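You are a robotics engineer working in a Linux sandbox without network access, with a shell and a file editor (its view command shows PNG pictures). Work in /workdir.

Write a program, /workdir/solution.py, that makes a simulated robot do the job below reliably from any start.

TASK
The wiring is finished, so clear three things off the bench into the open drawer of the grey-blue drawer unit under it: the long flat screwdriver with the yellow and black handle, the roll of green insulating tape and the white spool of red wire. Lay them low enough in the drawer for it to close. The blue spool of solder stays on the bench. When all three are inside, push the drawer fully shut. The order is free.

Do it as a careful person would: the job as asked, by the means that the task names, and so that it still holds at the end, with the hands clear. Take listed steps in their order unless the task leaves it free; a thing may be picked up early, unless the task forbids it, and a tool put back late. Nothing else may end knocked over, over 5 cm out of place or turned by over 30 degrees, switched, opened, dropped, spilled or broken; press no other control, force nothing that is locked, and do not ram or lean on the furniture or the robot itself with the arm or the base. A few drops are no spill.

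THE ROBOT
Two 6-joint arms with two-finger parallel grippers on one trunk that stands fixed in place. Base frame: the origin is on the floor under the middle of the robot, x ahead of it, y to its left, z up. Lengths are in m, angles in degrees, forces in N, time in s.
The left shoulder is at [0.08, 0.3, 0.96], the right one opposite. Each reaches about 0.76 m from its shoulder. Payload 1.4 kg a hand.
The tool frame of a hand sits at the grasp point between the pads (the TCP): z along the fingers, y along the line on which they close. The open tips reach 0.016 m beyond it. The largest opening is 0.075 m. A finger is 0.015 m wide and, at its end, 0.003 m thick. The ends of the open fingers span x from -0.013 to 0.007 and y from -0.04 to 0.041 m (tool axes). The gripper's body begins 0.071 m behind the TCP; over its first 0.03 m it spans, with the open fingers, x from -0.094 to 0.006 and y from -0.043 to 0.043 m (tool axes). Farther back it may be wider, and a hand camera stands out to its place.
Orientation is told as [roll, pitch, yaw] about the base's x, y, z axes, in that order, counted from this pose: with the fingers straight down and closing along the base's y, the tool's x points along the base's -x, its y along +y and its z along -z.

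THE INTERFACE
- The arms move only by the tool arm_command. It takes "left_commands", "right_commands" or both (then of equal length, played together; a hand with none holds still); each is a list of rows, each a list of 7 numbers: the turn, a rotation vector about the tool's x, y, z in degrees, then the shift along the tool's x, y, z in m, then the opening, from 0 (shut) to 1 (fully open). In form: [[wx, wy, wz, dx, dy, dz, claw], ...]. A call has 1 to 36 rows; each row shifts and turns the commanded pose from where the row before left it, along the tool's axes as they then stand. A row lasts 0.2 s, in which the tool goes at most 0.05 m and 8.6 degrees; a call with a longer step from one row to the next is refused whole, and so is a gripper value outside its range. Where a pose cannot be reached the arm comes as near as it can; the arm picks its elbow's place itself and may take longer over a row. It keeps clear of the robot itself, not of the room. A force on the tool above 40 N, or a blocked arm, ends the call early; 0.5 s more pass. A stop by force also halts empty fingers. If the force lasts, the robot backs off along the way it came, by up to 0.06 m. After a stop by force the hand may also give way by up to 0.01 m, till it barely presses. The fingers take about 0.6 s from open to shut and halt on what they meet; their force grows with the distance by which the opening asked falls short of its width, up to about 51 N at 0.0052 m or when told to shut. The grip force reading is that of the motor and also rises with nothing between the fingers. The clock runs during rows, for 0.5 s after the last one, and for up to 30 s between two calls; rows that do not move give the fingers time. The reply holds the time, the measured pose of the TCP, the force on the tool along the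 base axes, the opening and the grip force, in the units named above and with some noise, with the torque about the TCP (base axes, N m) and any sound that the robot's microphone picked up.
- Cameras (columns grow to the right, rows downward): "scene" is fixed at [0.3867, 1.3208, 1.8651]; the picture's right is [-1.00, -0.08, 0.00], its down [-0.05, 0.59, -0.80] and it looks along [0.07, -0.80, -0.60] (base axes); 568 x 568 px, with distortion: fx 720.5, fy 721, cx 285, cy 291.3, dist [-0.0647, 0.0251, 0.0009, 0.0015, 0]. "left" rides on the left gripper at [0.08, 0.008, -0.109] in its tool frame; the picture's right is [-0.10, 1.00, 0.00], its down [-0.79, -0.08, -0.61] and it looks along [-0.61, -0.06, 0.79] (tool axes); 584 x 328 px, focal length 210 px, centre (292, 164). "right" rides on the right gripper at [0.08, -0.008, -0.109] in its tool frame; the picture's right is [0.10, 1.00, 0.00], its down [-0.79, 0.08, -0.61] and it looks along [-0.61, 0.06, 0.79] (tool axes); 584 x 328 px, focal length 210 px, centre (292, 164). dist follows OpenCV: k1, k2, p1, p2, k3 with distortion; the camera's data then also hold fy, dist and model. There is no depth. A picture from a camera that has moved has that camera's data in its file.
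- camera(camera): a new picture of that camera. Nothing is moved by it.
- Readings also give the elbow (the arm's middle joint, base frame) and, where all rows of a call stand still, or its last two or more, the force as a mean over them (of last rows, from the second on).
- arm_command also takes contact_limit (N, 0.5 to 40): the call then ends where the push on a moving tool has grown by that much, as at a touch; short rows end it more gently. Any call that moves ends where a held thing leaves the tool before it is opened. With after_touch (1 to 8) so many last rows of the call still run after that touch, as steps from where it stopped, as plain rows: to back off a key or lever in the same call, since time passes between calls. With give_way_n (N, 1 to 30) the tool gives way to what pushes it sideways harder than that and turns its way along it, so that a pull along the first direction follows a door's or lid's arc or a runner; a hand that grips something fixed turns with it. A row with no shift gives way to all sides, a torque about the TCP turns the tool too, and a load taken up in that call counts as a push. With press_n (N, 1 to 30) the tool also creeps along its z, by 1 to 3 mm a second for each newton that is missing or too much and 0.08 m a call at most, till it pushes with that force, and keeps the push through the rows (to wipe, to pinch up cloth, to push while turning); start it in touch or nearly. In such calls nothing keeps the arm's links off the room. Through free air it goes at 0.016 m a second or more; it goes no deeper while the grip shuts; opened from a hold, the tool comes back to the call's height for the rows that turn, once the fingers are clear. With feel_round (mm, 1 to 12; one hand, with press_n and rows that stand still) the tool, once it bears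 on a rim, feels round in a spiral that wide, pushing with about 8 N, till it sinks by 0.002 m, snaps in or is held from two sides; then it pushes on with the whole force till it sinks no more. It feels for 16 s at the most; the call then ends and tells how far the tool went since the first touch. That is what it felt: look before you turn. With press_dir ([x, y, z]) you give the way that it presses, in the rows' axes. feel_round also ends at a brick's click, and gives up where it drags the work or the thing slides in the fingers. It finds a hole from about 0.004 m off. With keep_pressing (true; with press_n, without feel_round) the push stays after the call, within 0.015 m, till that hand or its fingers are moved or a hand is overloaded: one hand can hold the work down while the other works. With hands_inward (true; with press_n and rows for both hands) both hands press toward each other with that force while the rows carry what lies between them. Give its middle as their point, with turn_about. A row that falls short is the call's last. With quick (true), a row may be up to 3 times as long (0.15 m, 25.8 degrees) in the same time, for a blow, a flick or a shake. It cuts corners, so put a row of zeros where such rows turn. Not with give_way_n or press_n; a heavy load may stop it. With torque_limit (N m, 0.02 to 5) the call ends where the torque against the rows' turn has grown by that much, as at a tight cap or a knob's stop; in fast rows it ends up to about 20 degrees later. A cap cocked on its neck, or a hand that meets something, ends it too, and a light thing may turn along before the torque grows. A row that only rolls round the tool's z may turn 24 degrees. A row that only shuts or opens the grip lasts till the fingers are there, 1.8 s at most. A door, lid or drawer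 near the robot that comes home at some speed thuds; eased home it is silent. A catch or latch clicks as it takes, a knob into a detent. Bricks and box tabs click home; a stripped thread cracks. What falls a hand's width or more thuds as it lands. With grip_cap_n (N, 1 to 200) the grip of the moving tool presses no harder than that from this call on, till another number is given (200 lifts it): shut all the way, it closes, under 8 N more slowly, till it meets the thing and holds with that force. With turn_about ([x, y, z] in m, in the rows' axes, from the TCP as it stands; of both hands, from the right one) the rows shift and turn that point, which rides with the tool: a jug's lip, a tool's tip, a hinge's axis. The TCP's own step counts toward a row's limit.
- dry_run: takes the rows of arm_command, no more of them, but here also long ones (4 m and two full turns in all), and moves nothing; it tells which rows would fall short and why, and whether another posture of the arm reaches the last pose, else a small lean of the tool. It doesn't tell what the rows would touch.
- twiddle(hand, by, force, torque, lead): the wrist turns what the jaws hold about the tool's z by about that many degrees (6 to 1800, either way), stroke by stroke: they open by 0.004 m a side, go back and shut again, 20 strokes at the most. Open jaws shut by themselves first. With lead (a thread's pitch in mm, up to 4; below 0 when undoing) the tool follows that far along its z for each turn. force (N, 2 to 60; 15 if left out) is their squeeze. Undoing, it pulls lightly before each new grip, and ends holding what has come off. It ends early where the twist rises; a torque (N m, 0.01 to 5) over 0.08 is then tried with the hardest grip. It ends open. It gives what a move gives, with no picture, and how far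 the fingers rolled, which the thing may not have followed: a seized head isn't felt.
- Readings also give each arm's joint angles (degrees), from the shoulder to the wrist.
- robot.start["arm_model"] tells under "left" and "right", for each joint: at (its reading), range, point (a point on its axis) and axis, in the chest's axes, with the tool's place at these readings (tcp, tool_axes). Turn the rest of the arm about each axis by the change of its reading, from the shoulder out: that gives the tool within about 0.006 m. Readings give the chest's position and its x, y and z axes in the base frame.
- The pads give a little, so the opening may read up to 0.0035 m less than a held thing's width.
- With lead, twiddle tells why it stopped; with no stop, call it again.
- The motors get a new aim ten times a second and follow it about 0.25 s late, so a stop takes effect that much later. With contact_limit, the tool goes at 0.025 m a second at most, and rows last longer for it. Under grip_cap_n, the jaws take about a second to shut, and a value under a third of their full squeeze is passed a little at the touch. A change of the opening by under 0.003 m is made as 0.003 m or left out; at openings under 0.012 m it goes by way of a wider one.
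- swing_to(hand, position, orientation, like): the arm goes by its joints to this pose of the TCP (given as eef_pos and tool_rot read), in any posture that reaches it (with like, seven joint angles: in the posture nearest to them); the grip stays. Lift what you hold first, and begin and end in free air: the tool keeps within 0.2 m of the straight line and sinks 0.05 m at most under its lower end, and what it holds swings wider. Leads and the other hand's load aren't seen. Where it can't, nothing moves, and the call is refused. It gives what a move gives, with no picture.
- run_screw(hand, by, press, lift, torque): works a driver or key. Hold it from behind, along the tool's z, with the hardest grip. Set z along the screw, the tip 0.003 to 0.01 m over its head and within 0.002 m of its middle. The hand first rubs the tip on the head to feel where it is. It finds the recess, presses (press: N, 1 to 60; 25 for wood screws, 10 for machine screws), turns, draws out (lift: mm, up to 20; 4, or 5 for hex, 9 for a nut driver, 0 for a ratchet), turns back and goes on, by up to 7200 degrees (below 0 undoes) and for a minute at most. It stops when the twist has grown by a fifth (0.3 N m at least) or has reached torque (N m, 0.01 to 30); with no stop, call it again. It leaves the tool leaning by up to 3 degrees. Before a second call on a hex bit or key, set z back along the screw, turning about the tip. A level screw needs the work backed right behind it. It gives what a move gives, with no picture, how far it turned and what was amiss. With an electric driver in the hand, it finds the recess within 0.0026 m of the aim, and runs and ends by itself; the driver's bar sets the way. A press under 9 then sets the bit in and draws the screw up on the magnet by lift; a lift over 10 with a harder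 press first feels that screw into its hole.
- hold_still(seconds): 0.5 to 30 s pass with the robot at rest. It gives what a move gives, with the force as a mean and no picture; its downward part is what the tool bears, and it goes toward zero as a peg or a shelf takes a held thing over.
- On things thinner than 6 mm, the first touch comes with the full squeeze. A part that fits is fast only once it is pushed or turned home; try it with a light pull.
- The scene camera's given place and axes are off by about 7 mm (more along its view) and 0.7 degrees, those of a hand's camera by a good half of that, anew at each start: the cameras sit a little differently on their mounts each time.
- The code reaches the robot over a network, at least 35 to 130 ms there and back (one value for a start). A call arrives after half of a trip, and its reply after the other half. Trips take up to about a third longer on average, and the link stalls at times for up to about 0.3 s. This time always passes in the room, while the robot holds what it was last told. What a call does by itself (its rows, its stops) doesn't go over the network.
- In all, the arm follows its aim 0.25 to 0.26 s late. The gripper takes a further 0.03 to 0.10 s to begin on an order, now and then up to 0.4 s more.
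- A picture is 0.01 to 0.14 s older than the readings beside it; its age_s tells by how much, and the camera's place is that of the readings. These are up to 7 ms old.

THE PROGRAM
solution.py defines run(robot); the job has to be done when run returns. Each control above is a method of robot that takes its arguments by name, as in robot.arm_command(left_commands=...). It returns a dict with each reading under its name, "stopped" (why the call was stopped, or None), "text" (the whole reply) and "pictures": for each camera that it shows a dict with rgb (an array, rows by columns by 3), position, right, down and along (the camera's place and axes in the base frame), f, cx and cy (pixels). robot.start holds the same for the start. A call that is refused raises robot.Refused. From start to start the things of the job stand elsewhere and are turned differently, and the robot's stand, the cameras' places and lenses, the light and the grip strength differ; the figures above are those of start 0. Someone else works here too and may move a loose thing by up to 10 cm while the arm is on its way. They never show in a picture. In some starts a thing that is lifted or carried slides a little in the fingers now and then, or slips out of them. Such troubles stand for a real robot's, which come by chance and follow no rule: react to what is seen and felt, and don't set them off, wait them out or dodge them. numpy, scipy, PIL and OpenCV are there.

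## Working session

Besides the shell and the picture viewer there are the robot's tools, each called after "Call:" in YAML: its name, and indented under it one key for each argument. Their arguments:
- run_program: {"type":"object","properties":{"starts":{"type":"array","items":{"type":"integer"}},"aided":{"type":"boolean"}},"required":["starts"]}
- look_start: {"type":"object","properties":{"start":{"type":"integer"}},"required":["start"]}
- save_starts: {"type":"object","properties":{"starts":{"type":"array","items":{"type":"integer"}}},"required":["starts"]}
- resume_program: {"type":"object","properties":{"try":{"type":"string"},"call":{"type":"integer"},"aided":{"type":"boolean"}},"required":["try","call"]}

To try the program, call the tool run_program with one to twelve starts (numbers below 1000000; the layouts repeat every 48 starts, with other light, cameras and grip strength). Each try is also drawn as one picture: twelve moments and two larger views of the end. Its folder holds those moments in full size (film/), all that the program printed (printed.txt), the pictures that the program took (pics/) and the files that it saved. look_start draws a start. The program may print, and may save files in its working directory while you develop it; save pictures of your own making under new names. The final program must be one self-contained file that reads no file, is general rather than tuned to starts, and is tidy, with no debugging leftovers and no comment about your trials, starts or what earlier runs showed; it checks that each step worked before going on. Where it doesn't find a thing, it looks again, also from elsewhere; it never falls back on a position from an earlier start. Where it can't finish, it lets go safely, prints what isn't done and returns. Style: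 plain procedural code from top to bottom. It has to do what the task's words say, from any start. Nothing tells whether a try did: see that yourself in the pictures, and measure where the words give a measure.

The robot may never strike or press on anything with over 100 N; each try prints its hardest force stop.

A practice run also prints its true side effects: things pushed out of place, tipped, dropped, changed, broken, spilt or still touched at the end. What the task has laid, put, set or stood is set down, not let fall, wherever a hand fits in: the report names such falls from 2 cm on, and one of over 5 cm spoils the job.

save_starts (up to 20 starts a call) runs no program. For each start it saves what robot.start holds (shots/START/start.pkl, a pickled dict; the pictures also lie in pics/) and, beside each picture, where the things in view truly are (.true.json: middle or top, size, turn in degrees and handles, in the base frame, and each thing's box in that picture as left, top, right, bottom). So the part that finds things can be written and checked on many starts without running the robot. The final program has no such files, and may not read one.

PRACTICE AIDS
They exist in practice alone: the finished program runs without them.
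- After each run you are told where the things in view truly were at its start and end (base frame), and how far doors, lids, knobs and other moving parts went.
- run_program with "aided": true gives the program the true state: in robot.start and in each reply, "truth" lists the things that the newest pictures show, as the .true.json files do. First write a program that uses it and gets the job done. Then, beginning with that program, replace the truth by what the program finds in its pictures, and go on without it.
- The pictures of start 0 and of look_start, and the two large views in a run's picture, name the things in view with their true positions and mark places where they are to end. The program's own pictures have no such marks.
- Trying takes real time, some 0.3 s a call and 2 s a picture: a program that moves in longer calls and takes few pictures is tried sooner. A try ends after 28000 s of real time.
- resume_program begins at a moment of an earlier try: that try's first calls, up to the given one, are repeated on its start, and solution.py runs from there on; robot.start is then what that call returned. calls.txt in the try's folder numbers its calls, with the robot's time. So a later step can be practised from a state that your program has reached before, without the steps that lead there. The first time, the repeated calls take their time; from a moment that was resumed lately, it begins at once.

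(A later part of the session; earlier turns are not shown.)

```bash
cd /workdir && cut -c1-230 runs/010_start0/trace.txt | head -220; ls runs/010_start0 runs/010_start0/film
```

```text
#1 t1.4 l move [0.398 0.301 0.985 -0 0 0] off [1, 1, -4] [0, 0, 0] F[-3, 0, -2] w74.9 g0 elb73
#2 t2.7 r move [0.398 -0.303 0.985 -0 -0 0] off [-2, -1, -5] [0, 0, -1] F[1, 0, -2] w74.9 g0 elb74
survey 
  #3 t4.5 l move [0.420 0.220 1.100 -12 0 25] off [0, 2, -6] [0, 0, -1] F[2, -1, 0] w0.0 g39 elb61
  #4 picture 0 left
  #5 t6.5 l move [0.300 0.170 0.970 -25 0 0] off [2, 1, 5] [0, 0, 1] F[2, 1, 2] w0.0 g39 elb95
  #6 picture 1 left
  park left
    #7 t8.7 l move [0.325 0.388 0.980 20 0 0] off [0, -1, 2] [0, 0, 0] F[-7, -4, -4] w0.0 g39 elb92
    #8 t10.8 l move [0.180 0.560 0.990 65 0 0] off [0, -1, 1] [0, 0, 0] F[0, -3, -1] w0.0 g39 elb88
  -> None
  #9 t12.6 r move [0.420 -0.220 1.100 12 0 25] off [-1, -3, -6] [0, 0, -1] F[-2, -1, -2] w0.0 g39 elb62
  #10 picture 2 right
  #11 t14.6 r move [0.300 -0.170 0.970 25 0 0] off [1, 0, 3] [0, 0, 1] F[2, -1, 3] w0.0 g39 elb96
  #12 picture 3 right
  park right
    #13 t16.8 r move [0.325 -0.388 0.980 -20 0 0] off [-1, 0, 0] [0, 0, 0] F[-5, 2, -3] w0.0 g40 elb93
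    #14 t19.0 r move [0.180 -0.560 0.990 -65 0 0] off [0, 0, 1] [0, 0, 0] F[1, 0, 0] w0.0 g39 elb88
  -> None
  #15 picture 4 scene
  see tape ([0.623 0.297 0.850 4 0 0],0.987) err [2, -17, 0]
  see tape ([0.621 0.339 0.844 -2 -0 0],0.988) err [0, 25, -6]
  see tape ([0.623 0.331 0.846 5 1 0],0.997) err [2, 17, -4]
  see tape ([0.626 0.345 0.849 7 -0 1],0.571) err [5, 31, -1]
  see spool ([0.627 -0.260 0.850 -3 0 0],0.858) err [0, -28, 0]
  see spool ([0.618 -0.229 0.846 1 -1 2],0.696) err [-9, 3, -4]
  see spool ([0.663 -0.210 0.848 0 1 1],0.961) err [36, 22, -2]
  see spool ([0.614 -0.231 0.851 -1 -1 2],0.880) err [-13, 1, 1]
  see screwdriver ([0.604 0.138 0.850 245 -0 -0],0.871) err [2, -17, 0] 0
  see screwdriver ([0.587 0.175 0.851 -108 -1 2],0.510) err [-15, 20, 1] 7
  see screwdriver ([0.621 0.167 0.849 -109 -0 -1],0.790) err [19, 12, -1] 6
  see screwdriver ([0.627 0.196 0.850 -116 1 -1],0.635) err [25, 41, 0] -1
-> True
best_storing tape -> {score:0.037 clear:0.023 hand:left grasp:[0.620 0.331 0.865 0 0 30] way:<(4, 6)> state:[0.428 0.078 0.503 -100 0 0]} (0.8s)
best_storing spool -> {score:0.031 clear:0.018 hand:right grasp:[0.660 -0.211 0.867 10 0 40] way:<(4, 6)> state:[0.427 -0.122 0.503 90 0 -0]} (0.7s)
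best_storing screwdriver -> {score:0.034 clear:0.022 hand:left grasp:[0.598 0.125 0.869 65 -20 25] way:<(4, 6)> state:[0.428 -0.022 0.503 60 0 0]} (2.6s)
take tape {score:0.037 clear:0.023 hand:left grasp:[0.620 0.331 0.865 0 0 30] way:<(4, 6)> state:[0.428 0.078 0.503 -100 0 0]}
  #16 t26.9 l move [0.393 0.528 0.972 32 0 15] off [-3, 0, -1] [0, 0, 0] F[-8, -5, -4] w74.5 g0 elb75
  #17 t29.4 l move [0.580 0.331 0.954 0 0 30] off [-4, 2, 3] [1, 0, 0] F[0, 1, 1] w74.5 g0 elb61
  #18 picture 5 left
  see tape ([0.626 0.315 0.847 7 1 0],0.986) err [5, 1, -3]
  see screwdriver ([0.622 0.153 0.849 249 1 -1],0.904) err [20, -2, -1] 4
  #19 t31.6 l move [0.609 0.313 0.894 0 0 30] off [-5, 1, 2] [0, 0, 0] F[-6, 0, 1] w74.5 g0 elb60
  #20 picture 6 left
  see tape ([0.624 0.312 0.849 3 1 0],0.979) err [3, -2, -1]
  #21 t33.0 l move [0.626 0.311 0.866 0 0 30] off [-5, 2, 4] [0, 0, 0] F[-9, 0, 0] w74.5 g0 elb56
  #22 picture 7 left
  see tape ([0.623 0.310 0.850 -1 1 0],0.977) err [2, -4, 0]
  #23 t34.8 l set_ [0.626 0.311 0.866 0 0 30] off [-2, 2, 4] [0, 0, 0] F[-1, 1, 1] w60.5 g22 elb56
-> True
store tape {score:0.037 clear:0.023 hand:left grasp:[0.620 0.331 0.865 0 0 30] way:<(4, 6)> state:[0.428 0.078 0.503 -100 0 0]}
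  #24 t36.4 l move [0.616 0.311 0.918 0 0 30] off [-3, 1, -15] [0, 0, -1] F[-1, 1, -3] w60.5 g23 elb51
  #25 picture 8 left
  #26 >> ["left hand out of reach, approached as far as the arm can: row 11 (row 11: the arm can't take that pose from this posture; short by 0.01 m and 2.0 degrees)"]
  #26 t39.2 l move [0.588 0.080 0.925 -50 0 28] off [0, 31, -5] [7, 0, -1] F[-2, 1, 0] w60.5 g23 elb17
  #27 picture 9 left
  #28 t41.8 l move [0.398 0.081 0.925 -100 0 25] off [5, 10, -6] [7, 0, 0] F[7, -2, 1] w60.5 g23 elb89
  #29 t45.0 l move [0.398 0.081 0.615 -100 0 25] off [2, 9, 2] [7, 0, 0] F[-4, 2, 3] w60.5 g23 elb103
  #30 t46.5 l move [0.429 0.081 0.563 -100 0 25] off [5, 10, 1] [6, 1, 0] F[-5, 1, 3] w60.5 g23 elb88
  #31 t47.3 l move [0.423 0.071 0.562 -100 0 25] off [6, 13, 1] [6, 0, 0] F[-1, 2, 3] w60.5 g22 elb88
  #32 t48.0 l move [0.422 0.068 0.562 -100 0 25] off [6, 12, 1] [6, 0, 0] F[-3, 2, 3] w60.5 g22 elb88
  #33 picture 10 left
  #34 t50.6 l move [0.422 0.069 0.506 -100 0 25] off [18, 0, 16] [6, 1, 2] F[-4, 4, 11] w60.5 g23 elb78
  #35 picture 11 left
  #36 t52.0 l set_ [0.422 0.069 0.506 -100 0 25] off [22, -1, 16] [6, 2, 2] F[-2, 2, 9] w74.9 g0 elb78
  #37 t53.4 l move [0.429 0.081 0.563 -100 0 25] off [2, 7, -7] [6, 0, 1] F[1, -1, -2] w74.9 g0 elb87
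  #38 t55.0 l move [0.398 0.081 0.615 -100 0 25] off [1, 10, -7] [6, -1, 0] F[5, -2, -6] w74.9 g0 elb102
  #39 picture 12 left
  see tape ([0.426 0.076 0.500 -3 -1 -0],0.871) err [-4, -4, -3]
  #40 t57.8 l move [0.398 0.081 0.925 -100 0 25] off [2, 10, -9] [6, 0, 0] F[-3, 2, -3] w74.9 g0 elb90
-> True
best_storing spool -> {score:0.031 clear:0.018 hand:right grasp:[0.660 -0.211 0.867 10 0 40] way:<(4, 6)> state:[0.427 -0.122 0.503 90 0 -0]} (0.7s)
best_storing screwdriver -> {score:0.032 clear:0.021 hand:left grasp:[0.618 0.140 0.868 69 -25 15] way:<(4, 6)> state:[0.443 -0.042 0.503 70 0 -0]} (1.6s)
take screwdriver {score:0.032 clear:0.021 hand:left grasp:[0.618 0.140 0.868 69 -25 15] way:<(4, 6)> state:[0.443 -0.042 0.503 70 0 -0]}
  #41 t66.6 l move [0.580 0.133 0.958 69 -25 15] off [-4, 28, 2] [6, -1, 0] F[3, -2, 1] w56.2 g0 elb66
  #42 picture 13 left
  see screwdriver ([0.613 0.159 0.851 249 1 -0],0.914) err [11, 4, 1] 4
  #43 t68.7 l move [0.596 0.123 0.899 69 -25 15] off [-1, 30, 6] [6, -1, 0] F[0, 1, 3] w56.2 g0 elb69
  #44 t69.5 l move [0.593 0.123 0.894 69 -25 15] off [-1, 30, 2] [6, 0, 0] F[2, 0, 2] w56.2 g0 elb70
  #45 t70.2 l move [0.593 0.123 0.898 69 -25 15] off [-2, 30, -2] [6, 0, 0] F[-3, 2, -1] w56.2 g0 elb70
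  #46 picture 14 left
  see screwdriver ([0.609 0.155 0.852 249 2 -0],0.790) err [7, 0, 2] 4
  #47 t71.6 l move [0.606 0.123 0.873 69 -25 15] off [-6, 30, 9] [6, -1, 0] F[-8, 2, 2] w56.2 g0 elb70
  #48 picture 15 left
  see screwdriver ([0.609 0.157 0.851 249 2 -0],0.744) err [7, 2, 1] 4
  #49 t72.7 l move [0.610 0.125 0.861 69 -25 15] off [-10, 28, 20] [6, 0, 0] F[-10, 1, 6] w56.6 g0 elb69
  #50 picture 16 left
  see screwdriver ([0.609 0.158 0.850 249 2 -0],0.752) err [7, 3, 0] 4
  #51 t75.0 l set_ [0.610 0.125 0.861 69 -25 15] off [-3, 27, 17] [6, -2, 0] F[-5, 0, 5] w34.7 g25 elb69
-> True
store screwdriver {score:0.032 clear:0.021 hand:left grasp:[0.618 0.140 0.868 69 -25 15] way:<(4, 6)> state:[0.443 -0.042 0.503 70 0 -0]}
  #52 t76.6 l move [0.600 0.123 0.913 69 -25 15] off [-7, 31, -18] [6, 2, 0] F[0, 2, -4] w34.7 g24 elb66
  #53 picture 17 left
  #54 >> ["left hand out of reach, approached as far as the arm can: row 8 (row 8: the arm can't take that pose from this posture; short by 0.004 m and 2.0 degrees)"]
  #54 t78.8 l move [0.558 -0.030 0.925 -21 -8 15] off [26, 113, -14] [54, -9, 0] F[-4, 1, -1] w34.7 g24 elb18
  #55 picture 18 left
  #56 >> ["left hand out of reach, approached as far as the arm can: row 4 (row 4: the arm can't take that pose from this posture; short by 0.011 m and 6.0 degrees)"]
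  #56 t80.2 l move [0.368 -0.029 0.925 -110 10 15] off [194, 84, -15] [126, -23, 2] F[2, 0, -1] w34.7 g23 elb15
  #57 >> ["left hand out of reach, approached as far as the arm can: row 5 (row 5: the arm can't take that pose from this posture; short by 0.013 m and 0.0 degrees)"]
  #57 t81.8 l move [0.368 -0.029 0.615 -110 10 15] off [209, 54, 249] [125, -24, 4] F[-3, 4, 13] w33.1 g23 elb12
  #58 >> ['stops so far: 1', 'stopped in row 7 (left hand): the arm was blocked (hand on something outside); the commanded pose is now the measured one']
  #58 t84.0 l move [0.579 0.030 0.878 12 -23 28] off [0, 0, 0] [0, 0, 0] F[-4, 2, 2] w33.1 g22 elb63 STOPPED
-> False
best_storing spool -> {score:0.031 clear:0.018 hand:right grasp:[0.660 -0.211 0.867 10 0 40] way:<(4, 6)> state:[0.427 -0.122 0.503 90 0 -0]} (0.6s)
best_storing screwdriver -> {score:0.033 clear:0.021 hand:left grasp:[0.604 0.145 0.869 69 -25 15] way:<(4, 6)> state:[0.443 -0.042 0.503 70 0 -0]} (1.6s)
take screwdriver {score:0.033 clear:0.021 hand:left grasp:[0.604 0.145 0.869 69 -25 15] way:<(4, 6)> state:[0.443 -0.042 0.503 70 0 -0]}
  #59 >> ['stops so far: 1']
  #59 t89.0 l move [0.566 0.138 0.959 69 -25 15] off [0, -3, -18] [-1, 1, 0] F[1, -1, -1] w56.2 g0 elb67
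  #60 picture 19 left
  see screwdriver ([0.595 0.050 0.851 212 -1 3],0.929) err [15, -2, 7] 8 tilt22
  #61 >> ['stops so far: 1']
  #61 t89.9 l move [0.566 0.138 0.959 69 -25 15] off [0, -3, -18] [-1, 1, 0] F[4, -2, 0] w56.2 g0 elb67
-> False
best_storing spool -> {score:0.031 clear:0.018 hand:right grasp:[0.660 -0.211 0.867 10 0 40] way:<(4, 6)> state:[0.427 -0.122 0.503 90 0 -0]} (0.6s)
best_storing screwdriver -> {score:0.032 clear:0.019 hand:left grasp:[0.582 0.042 0.870 32 -20 25] way:<(4, 6)> state:[0.428 -0.022 0.503 60 0 0]} (1.4s)
take screwdriver {score:0.032 clear:0.019 hand:left grasp:[0.582 0.042 0.870 32 -20 25] way:<(4, 6)> state:[0.428 -0.022 0.503 60 0 0]}
  #62 >> ['stops so far: 1']
  #62 t94.0 l move [0.540 0.046 0.958 32 -20 25] off [0, 3, -9] [1, 1, 0] F[-10, 6, -3] w56.2 g0 elb60
  #63 picture 20 left
  see spool ([0.664 -0.245 0.849 -0 2 0],0.397) err [37, -13, -1]
  see screwdriver ([0.588 0.048 0.848 210 -0 -0],0.849) err [8, -4, 4] 6 tilt22
  #64 >> ['stops so far: 1']
  #64 t96.0 l move [0.557 0.040 0.906 30 -20 25] off [0, 0, -4] [1, 1, 0] F[1, -2, 2] w56.2 g0 elb62
  #65 >> ['stops so far: 1']
  #65 t96.8 l move [0.557 0.043 0.900 30 -20 25] off [-2, -2, -8] [0, 1, 0] F[2, -3, 2] w56.2 g0 elb64
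  #66 >> ['stops so far: 1']
  #66 t97.6 l move [0.559 0.044 0.905 30 -20 25] off [-2, -1, -11] [0, 1, 0] F[-7, 4, -1] w56.2 g0 elb64
  #67 picture 21 left
  see screwdriver ([0.587 0.052 0.851 210 1 -1],0.682) err [7, 0, 7] 6 tilt22
  #68 >> ['stops so far: 1']
  #68 t98.8 l move [0.577 0.045 0.881 30 -20 25] off [-5, -2, -1] [0, 1, 0] F[-7, 2, 4] w56.2 g0 elb60
  #69 picture 22 left
  see screwdriver ([0.586 0.050 0.851 -151 1 -1],0.640) err [6, -2, 7] 5 tilt22
  #70 >> ['stops so far: 1']
  #70 t100.1 l move [0.578 0.045 0.871 29 -20 25] off [-6, -1, 9] [0, 1, 0] F[-8, 3, 5] w56.2 g0 elb60
  #71 picture 23 left
  see screwdriver ([0.586 0.050 0.850 -151 0 -1],0.662) err [6, -2, 6] 5 tilt22
  #72 >> ['stops so far: 1']
  #72 t102.4 l set_ [0.578 0.045 0.871 29 -20 25] off [-1, -2, 6] [0, 0, 0] F[-3, 1, 4] w33.1 g23 elb60
-> True
store screwdriver {score:0.032 clear:0.019 hand:left grasp:[0.582 0.042 0.870 32 -20 25] way:<(4, 6)> state:[0.428 -0.022 0.503 60 0 0]}
  #73 >> ['stops so far: 1']
  #73 t104.0 l move [0.567 0.046 0.923 29 -20 25] off [-3, 2, -31] [0, 3, -1] F[-3, 1, -4] w33.1 g22 elb56
  #74 picture 24 left
  #75 >> ["left hand out of reach, approached as far as the arm can: row 6 (row 6: the arm can't take that pose from this posture; short by 0.005 m and 5.0 degrees)", 'stops so far: 1']
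  #75 t105.8 l move [0.588 -0.010 0.925 -45 -5 25] off [-17, 38, -22] [48, -8, -2] F[-2, 1, -1] w33.1 g23 elb17
  #76 picture 25 left
  #77 >> ['stops so far: 1']
  #77 t109.0 l move [0.398 -0.009 0.925 -120 10 25] off [45, -98, -6] [49, -4, 6] F[0, 0, -2] w33.1 g23 elb53
  #78 >> ['stops so far: 1']
  #78 t112.2 l move [0.398 -0.009 0.615 -120 10 25] off [43, -145, 10] [48, -3, 8] F[-6, 9, 4] w33.1 g21 elb51
  #79 >> ['stops so far: 1']
  #79 t113.7 l move [0.435 -0.009 0.563 -120 10 25] off [31, -129, 8] [48, -3, 8] F[-9, 8, 6] w33.1 g22 elb35
  #80 >> ['stops so far: 1']
  #80 t114.7 l move [0.415 0.011 0.555 -120 10 25] off [17, -140, -8] [48, -4, 6] F[9, -10, -10] w33.1 g22 elb47
  #81 >> ['stops so far: 1']
  #81 t115.6 l move [0.418 0.011 0.571 -120 10 25] off [15, -139, -7] [48, -4, 7] F[8, -9, -10] w33.1 g22 elb52
  #82 >> ['stops so far: 1']
  #82 t116.4 l move [0.420 0.011 0.570 -120 10 25] off [14, -137, -6] [48, -4, 6] F[1, -2, -3] w33.1 g22 elb53
  #83 picture 26 left
  #84 >> ['stops so far: 1']
  #84 t121.4 l move [0.422 0.128 0.513 -120 10 25] off [-36, -213, 18] [49, 1, 14] F[5, -4, 0] w32.4 g22 elb85
  #85 picture 27 left
  #86 >> ['stops so far: 1']
  #86 t122.8 l set_ [0.422 0.128 0.513 -120 10 25] off [-29, -209, 21] [50, 1, 14] F[4, 0, 2] w55.8 g0 elb85
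  #87 >> ['stops so far: 1']
  #87 t125.4 l move [0.435 -0.009 0.563 -120 10 25] off [34, -133, 14] [48, -3, 9] F[-10, 9, 6] w56.2 g0 elb35
  #88 >> ['stops so far: 1']
  #88 t126.9 l move [0.398 -0.009 0.615 -120 10 25] off [42, -141, 1] [48, -4, 7] F[5, -3, -6] w56.2 g0 elb51
  #89 picture 28 left
  see screwdriver ([0.399 -0.094 0.505 115 2 0],0.852) err [-13, -16, 8] 5 tilt22
  #90 >> ['stops so far: 1']
  #90 t129.8 l move [0.398 -0.009 0.925 -120 10 25] off [45, -98, -3] [48, -3, 7] F[1, -2, -2] w56.2 g0 elb55
-> True
best_storing spool -> {score:0.010 clear:0.006 hand:right grasp:[0.660 -0.211 0.867 10 0 40] way:<(4, 6)> state:[0.487 -0.142 0.503 80 0 -0]} (0.4s)
plan_pull spool -> {score:-0.210 hand:right first:[0.667 -0.210 0.889 -82 33 0] last:[0.618 -0.217 0.889 -82 33 0]} (0.2s)
park left
  #91 >> ['stops so far: 1']
  #91 t134.2 l move [0.425 0.374 0.958 -28 5 12] off [-237, -204, -32] [46, -8, -3] F[2, -2, 1] w0.0 g4 elb134
  #92 >> ['left hand out of reach, approached as far as the arm can: row 6 (row 6: joint 6 at its end (1 is at the shoulder); short by 0.013 m and 4.0 degrees)', 'stops so far: 1']
  #92 t135.9 l move [0.180 0.560 0.990 65 0 0] off [-95, -404, -51] [-15, -3, 2] F[2, 0, 1] w0.0 g4 elb138
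-> None
pull_nearer spool {score:-0.210 hand:right first:[0.667 -0.210 0.889 -82 33 0] last:[0.618 -0.217 0.889 -82 33 0]}
  #93 >> ['stops so far: 1']
  #93 t138.3 r move [0.425 -0.497 0.974 -73 16 0] off [-3, 0, 2] [0, 0, 1] F[-8, 5, -3] w0.0 g40 elb70
  #94 >> ['stops so far: 1']
  #94 t141.0 r move [0.598 -0.220 0.959 -82 33 0] off [-4, -1, 2] [0, 0, 0] F[0, 0, 0] w0.0 g39 elb76
  #95 picture 29 right
  see spool ([0.625 -0.226 0.857 -0 0 3],0.971) err [-2, 6, 7]
-> None
best_storing spool -> None (0.6s)
plan_pull spool -> {score:-0.207 hand:right first:[0.629 -0.225 0.898 98 -30 0] last:[0.599 -0.229 0.898 98 -30 0]} (0.3s)
pull_nearer spool {score:-0.207 hand:right first:[0.629 -0.225 0.898 98 -30 0] last:[0.599 -0.229 0.898 98 -30 0]}
  #96 >> ['right hand out of reach, approached as far as the arm can: row 7 (row 7: joint 4 at its end (1 is at the shoulder); short by 0.001 m and 5.0 degrees)', 'stops so far: 1']
  #96 t143.9 r move [0.560 -0.234 0.968 98 -30 0] off [32, 12, 3] [-148, 54, 2] F[-4, 0, 0] w0.0 g40 elb19
  #97 picture 30 right
  see spool ([0.637 -0.230 0.869 -16 -0 6],0.934) err [10, 2, 19]
-> None
best_storing spool -> {score:0.013 clear:0.006 hand:right grasp:[0.633 -0.231 0.888 10 0 40] way:<(4, 6)> state:[0.487 -0.142 0.503 80 0 -0]} (0.5s)
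plan_pull spool -> {score:-0.207 hand:right first:[0.641 -0.230 0.910 97 -30 0] last:[0.612 -0.233 0.910 97 -30 0]} (0.3s)
pull_nearer spool {score:-0.207 hand:right first:[0.641 -0.230 0.910 97 -30 0] last:[0.612 -0.233 0.910 97 -30 0]}
  #98 >> ['stops so far: 1']
  #98 t145.6 r move [0.572 -0.238 0.980 97 -30 0] off [-2, 11, -34] [-148, 50, -1] F[14, 1, 3] w0.0 g40 elb42
  #99 picture 31 right
  see spool ([0.613 -0.230 0.842 3 -0 1],0.941) err [-14, 2, -8]
-> None
best_storing spool -> None (0.6s)
plan_pull spool -> {score:-0.210 hand:right first:[0.617 -0.230 0.883 97 -30 0] last:[0.593 -0.248 0.883 97 -30 0]} (0.3s)
pull_nearer spool {score:-0.210 hand:right first:[0.617 -0.230 0.883 97 -30 0] last:[0.593 -0.248 0.883 97 -30 0]}
  #100 >> ['stops so far: 1']
  #100 t147.5 r move [0.562 -0.272 0.953 97 -30 0] off [11, 88, -10] [-148, 51, -1] F[-3, -2, -2] w0.0 g39 elb42
  #101 picture 32 right
  see spool ([0.622 -0.225 0.853 10 1 4],0.894) err [-5, 7, 3]
  #102 >> ['stops so far: 1']
  #102 t149.0 r move [0.603 -0.254 0.929 97 -30 0] off [-27, 56, -33] [-148, 51, -1] F[10, 1, 1] w0.0 g40 elb54
  #103 >> ['stops so far: 1']
  #103 t150.1 r move [0.634 -0.254 0.939 97 -30 0] off [-82, 43, -63] [-149, 51, -1] F[7, 1, 1] w0.0 g40 elb70
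  #104 >> ['stops so far: 1']
  #104 t150.9 r move [0.634 -0.254 0.939 97 -30 0] off [-82, 43, -63] [-149, 51, -1] F[6, 0, 0] w0.0 g39 elb70
  #105 picture 33 right
runs/010_start0:
calls.txt
film
film.png
log.pkl
pics
printed.txt
solution.py
trace.txt

runs/010_start0/film:
00_0s.png
01_19s.png
02_27s.png
03_45s.png
04_58s.png
05_79s.png
06_90s.png
07_109s.png
08_123s.png
09_146s.png
10_162s.png
11_185s.png
```

View /workdir/start0/pics/000_scene.png

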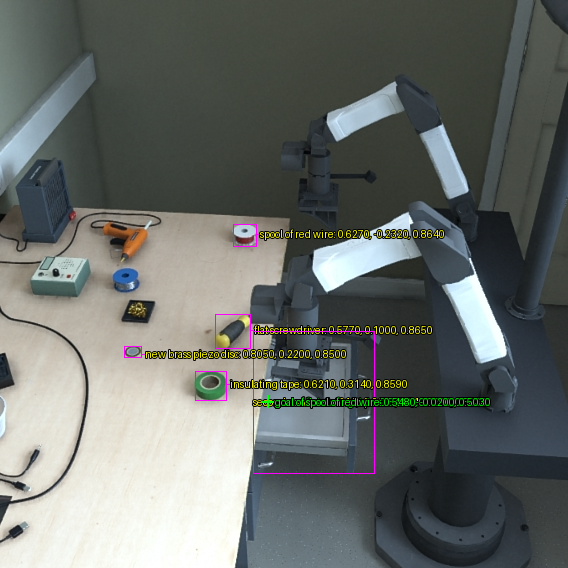

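```bash
cd /workdir && cut -c1-200 runs/010_start0/trace.txt | grep -v "stops so far: .'\]$" | tail -32; cat p2.py p3.py; head -20 p1.py
```

```text
  #112 t159.2 r move [0.585 -0.298 0.990 97 -30 0] off [-61, 110, -41] [-148, 51, -1] F[0, 0, -2] w0.0 g39 elb68
  #113 picture 34 right
-> None
park right
  #114 t161.6 r move [0.402 -0.518 0.990 16 -15 0] off [112, 470, 63] [-114, 29, -38] F[6, 2, 2] w0.0 g39 elb72
  #115 t162.4 r move [0.180 -0.560 0.990 -65 0 0] off [334, 512, 63] [-33, 14, -38] F[4, 0, -1] w0.0 g39 elb72
-> None
shut_drawer 
  plan_push  -> {score:0.039 clear:0.019 room:14.555 hand:right above:[0.279 -0.161 0.932 90 -15 0] start:[0.279 -0.161 0.557 90 -15 0] first:[0.314 -0.161 0.557 90 -15 0] last:[0.556 -0.170 0.550 90 
  #116 t164.1 r move [0.322 -0.377 0.961 12 -8 0] off [232, 346, 126] [-96, 32, -34] F[-6, -3, -1] w0.0 g40 elb18
  #117 t164.9 r move [0.279 -0.161 0.932 90 -15 0] off [275, 129, 149] [-173, 39, -33] F[0, 0, 1] w0.0 g39 elb17
  #118 t165.7 r move [0.279 -0.161 0.557 90 -15 0] off [281, 139, 512] [-173, 39, -34] F[0, 0, 1] w0.0 g40 elb14
  #119 t166.4 r move [0.259 -0.181 0.537 90 -15 0] off [302, 160, 530] [-173, 39, -34] F[0, -1, 0] w0.0 g39 elb14
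  #120 t167.2 r move [0.259 -0.181 0.537 90 -15 0] off [301, 160, 530] [-173, 39, -34] F[1, 0, 0] w0.0 g39 elb14
  #121 t168.1 r move [0.259 -0.181 0.537 90 -15 0] off [301, 160, 530] [-173, 39, -34] F[1, 0, 0] w0.0 g39 elb14
  #122 picture 35 right
  #124 t170.6 r move [0.314 -0.161 0.027 90 -15 0] off [258, 161, 1015] [-173, 39, -34] F[0, 0, 2] w0.0 g39 elb14
  #125 t175.4 r move [0.556 -0.170 0.020 90 -55 30] off [-178, 196, 876] [-152, 46, -32] F[1, 1, 1] w0.0 g39 elb49
  #126 t176.5 r move [0.566 -0.170 0.020 90 -55 30] off [-196, 196, 865] [-152, 44, -31] F[4, 3, 0] w0.0 g39 elb52
  #127 t177.7 r move [0.576 -0.170 0.020 90 -55 30] off [-215, 195, 856] [-152, 44, -31] F[6, 5, 0] w0.0 g39 elb57
  #128 t178.9 r move [0.586 -0.170 0.020 90 -55 30] off [-232, 196, 850] [-152, 44, -31] F[8, 7, 0] w0.0 g39 elb61
  #129 t180.1 r move [0.596 -0.170 0.020 90 -55 30] off [-251, 197, 844] [-152, 44, -31] F[6, 4, 0] w0.0 g40 elb65
  #130 picture 36 right
  #131 t182.3 r move [0.279 -0.161 0.557 90 -15 0] off [64, 76, 481] [-159, 15, -10] F[4, 2, 0] w0.0 g40 elb75
  #132 picture 37 right
  #133 t183.1 r move [0.279 -0.161 0.932 90 -15 0] off [64, 75, 110] [-159, 16, -10] F[3, 1, 2] w0.0 g39 elb75
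  park right
    #134 t184.3 r move [0.322 -0.377 0.961 12 -8 0] off [-4, 325, 94] [-97, 7, -14] F[2, 0, 1] w0.0 g39 elb81
    #135 t185.0 r move [0.180 -0.560 0.990 -65 0 0] off [138, 508, 65] [-20, -1, -14] F[3, 1, 2] w0.0 g39 elb81
  -> None
-> None
bench [0.278 -0.021 -0.000 -0 0 0] mount {left:([-0.006, 0.0, 0.005],0.665) right:([0.0, 0.0, 0.0],0.400)}
from p1 import *
import sys,p1
def show(w,n,p):
    if not p: return f'{n[:5]} NONE r={min(np.linalg.norm((w["things"][n][:3]-base(h))[:2]) for h in SIDE):.2f}'.ljust(62)
    x=to_bench(w,p['state'][:3]);g=p['grasp'];q=p['way'][-1]
    return f"{n[:5]} {p['hand'][0]} s{p['score']*1000:3.0f} c{p['clear']*1000:3.0f} g[{g[3]:4.0f}{g[4]:4.0f}{g[5]:3.0f}] p[{x[0]:.2f} {x[1]:5.2f} {q[3]-w['bench'][3]:4.0f}{q[4]:4.0f}{q[5]:3.0f}]".ljust(62)
for s in range(int(sys.argv[1]),48,2):
    w=true_world(s);t0=time.time();o=[]
    for n in ('spool','tape','screwdriver'):
        p=best_storing(w,n);o.append(show(w,n,p))
        w['things'][n]=p['state'] if p else (np.r_[to_room(w,np.array(CORNERS[n])),0,0,0] if n in CORNERS else w['things'][n])
    print(f'{s:2d}',*o,round(time.time()-t0,1),flush=True)
from dv import *
np.set_printoptions(suppress=True,precision=2,linewidth=200)
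for s in (0,1,6,9,15,30,42,10,41):
    w=true_world(s)
    if s in(1,15,30,10,41):
      for n in N:
        p=plan_pull(w,n);print(s,n,p and (p['hand'],round(p['score'],3),p['first'],(p['last']-p['first'])[:2]))
    w['things']={};t=time.time();p=plan_push(w);print(s,'push',p and (p['hand'],round(p['clear'],3),round(p['room']),p['first'],p['last']),round(time.time()-t,1))
from dv import *
exec(open('plan.py').read())
N={'tape':'insulating tape','spool':'spool of red wire','screwdriver':'flat screwdriver'}
def true_world(s):
    d,T,B,F=load(s);b=np.r_[F[0],np.degrees(np.arctan2(F[1][1,0],F[1][0,0])),0,0]
    th={}
    for n in N:
        tr=T[N[n]];c0=np.array(tr['handles'][0] if 'handles' in tr else tr['centre']);th[n]=np.r_[c0[:2],.85,tr['yaw'],0,0]
    return dict(bench=b,things=th)
if __name__=='__main__':
  seen=set()
  for s in range(48):
    w=true_world(s);key=tuple(w['bench'][:4].round(2))
    if key in seen: continue
    seen.add(key)
    if not (key[3] or key[:2] in[(.22,.03),(.23,.03),(.32,-.12),(.33,-.12),(.22,-.12),(.23,-.12),(.28,-.02),(.32,.03),(.33,.03)]): continue
    w['things']={}
    print('start',s,key)
    for hand in SIDE:
        G=grid([.13,.16,.19,.22],[-.11,0,.11],np.arange(-110,111,10),np.arange(0,46,5))
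```

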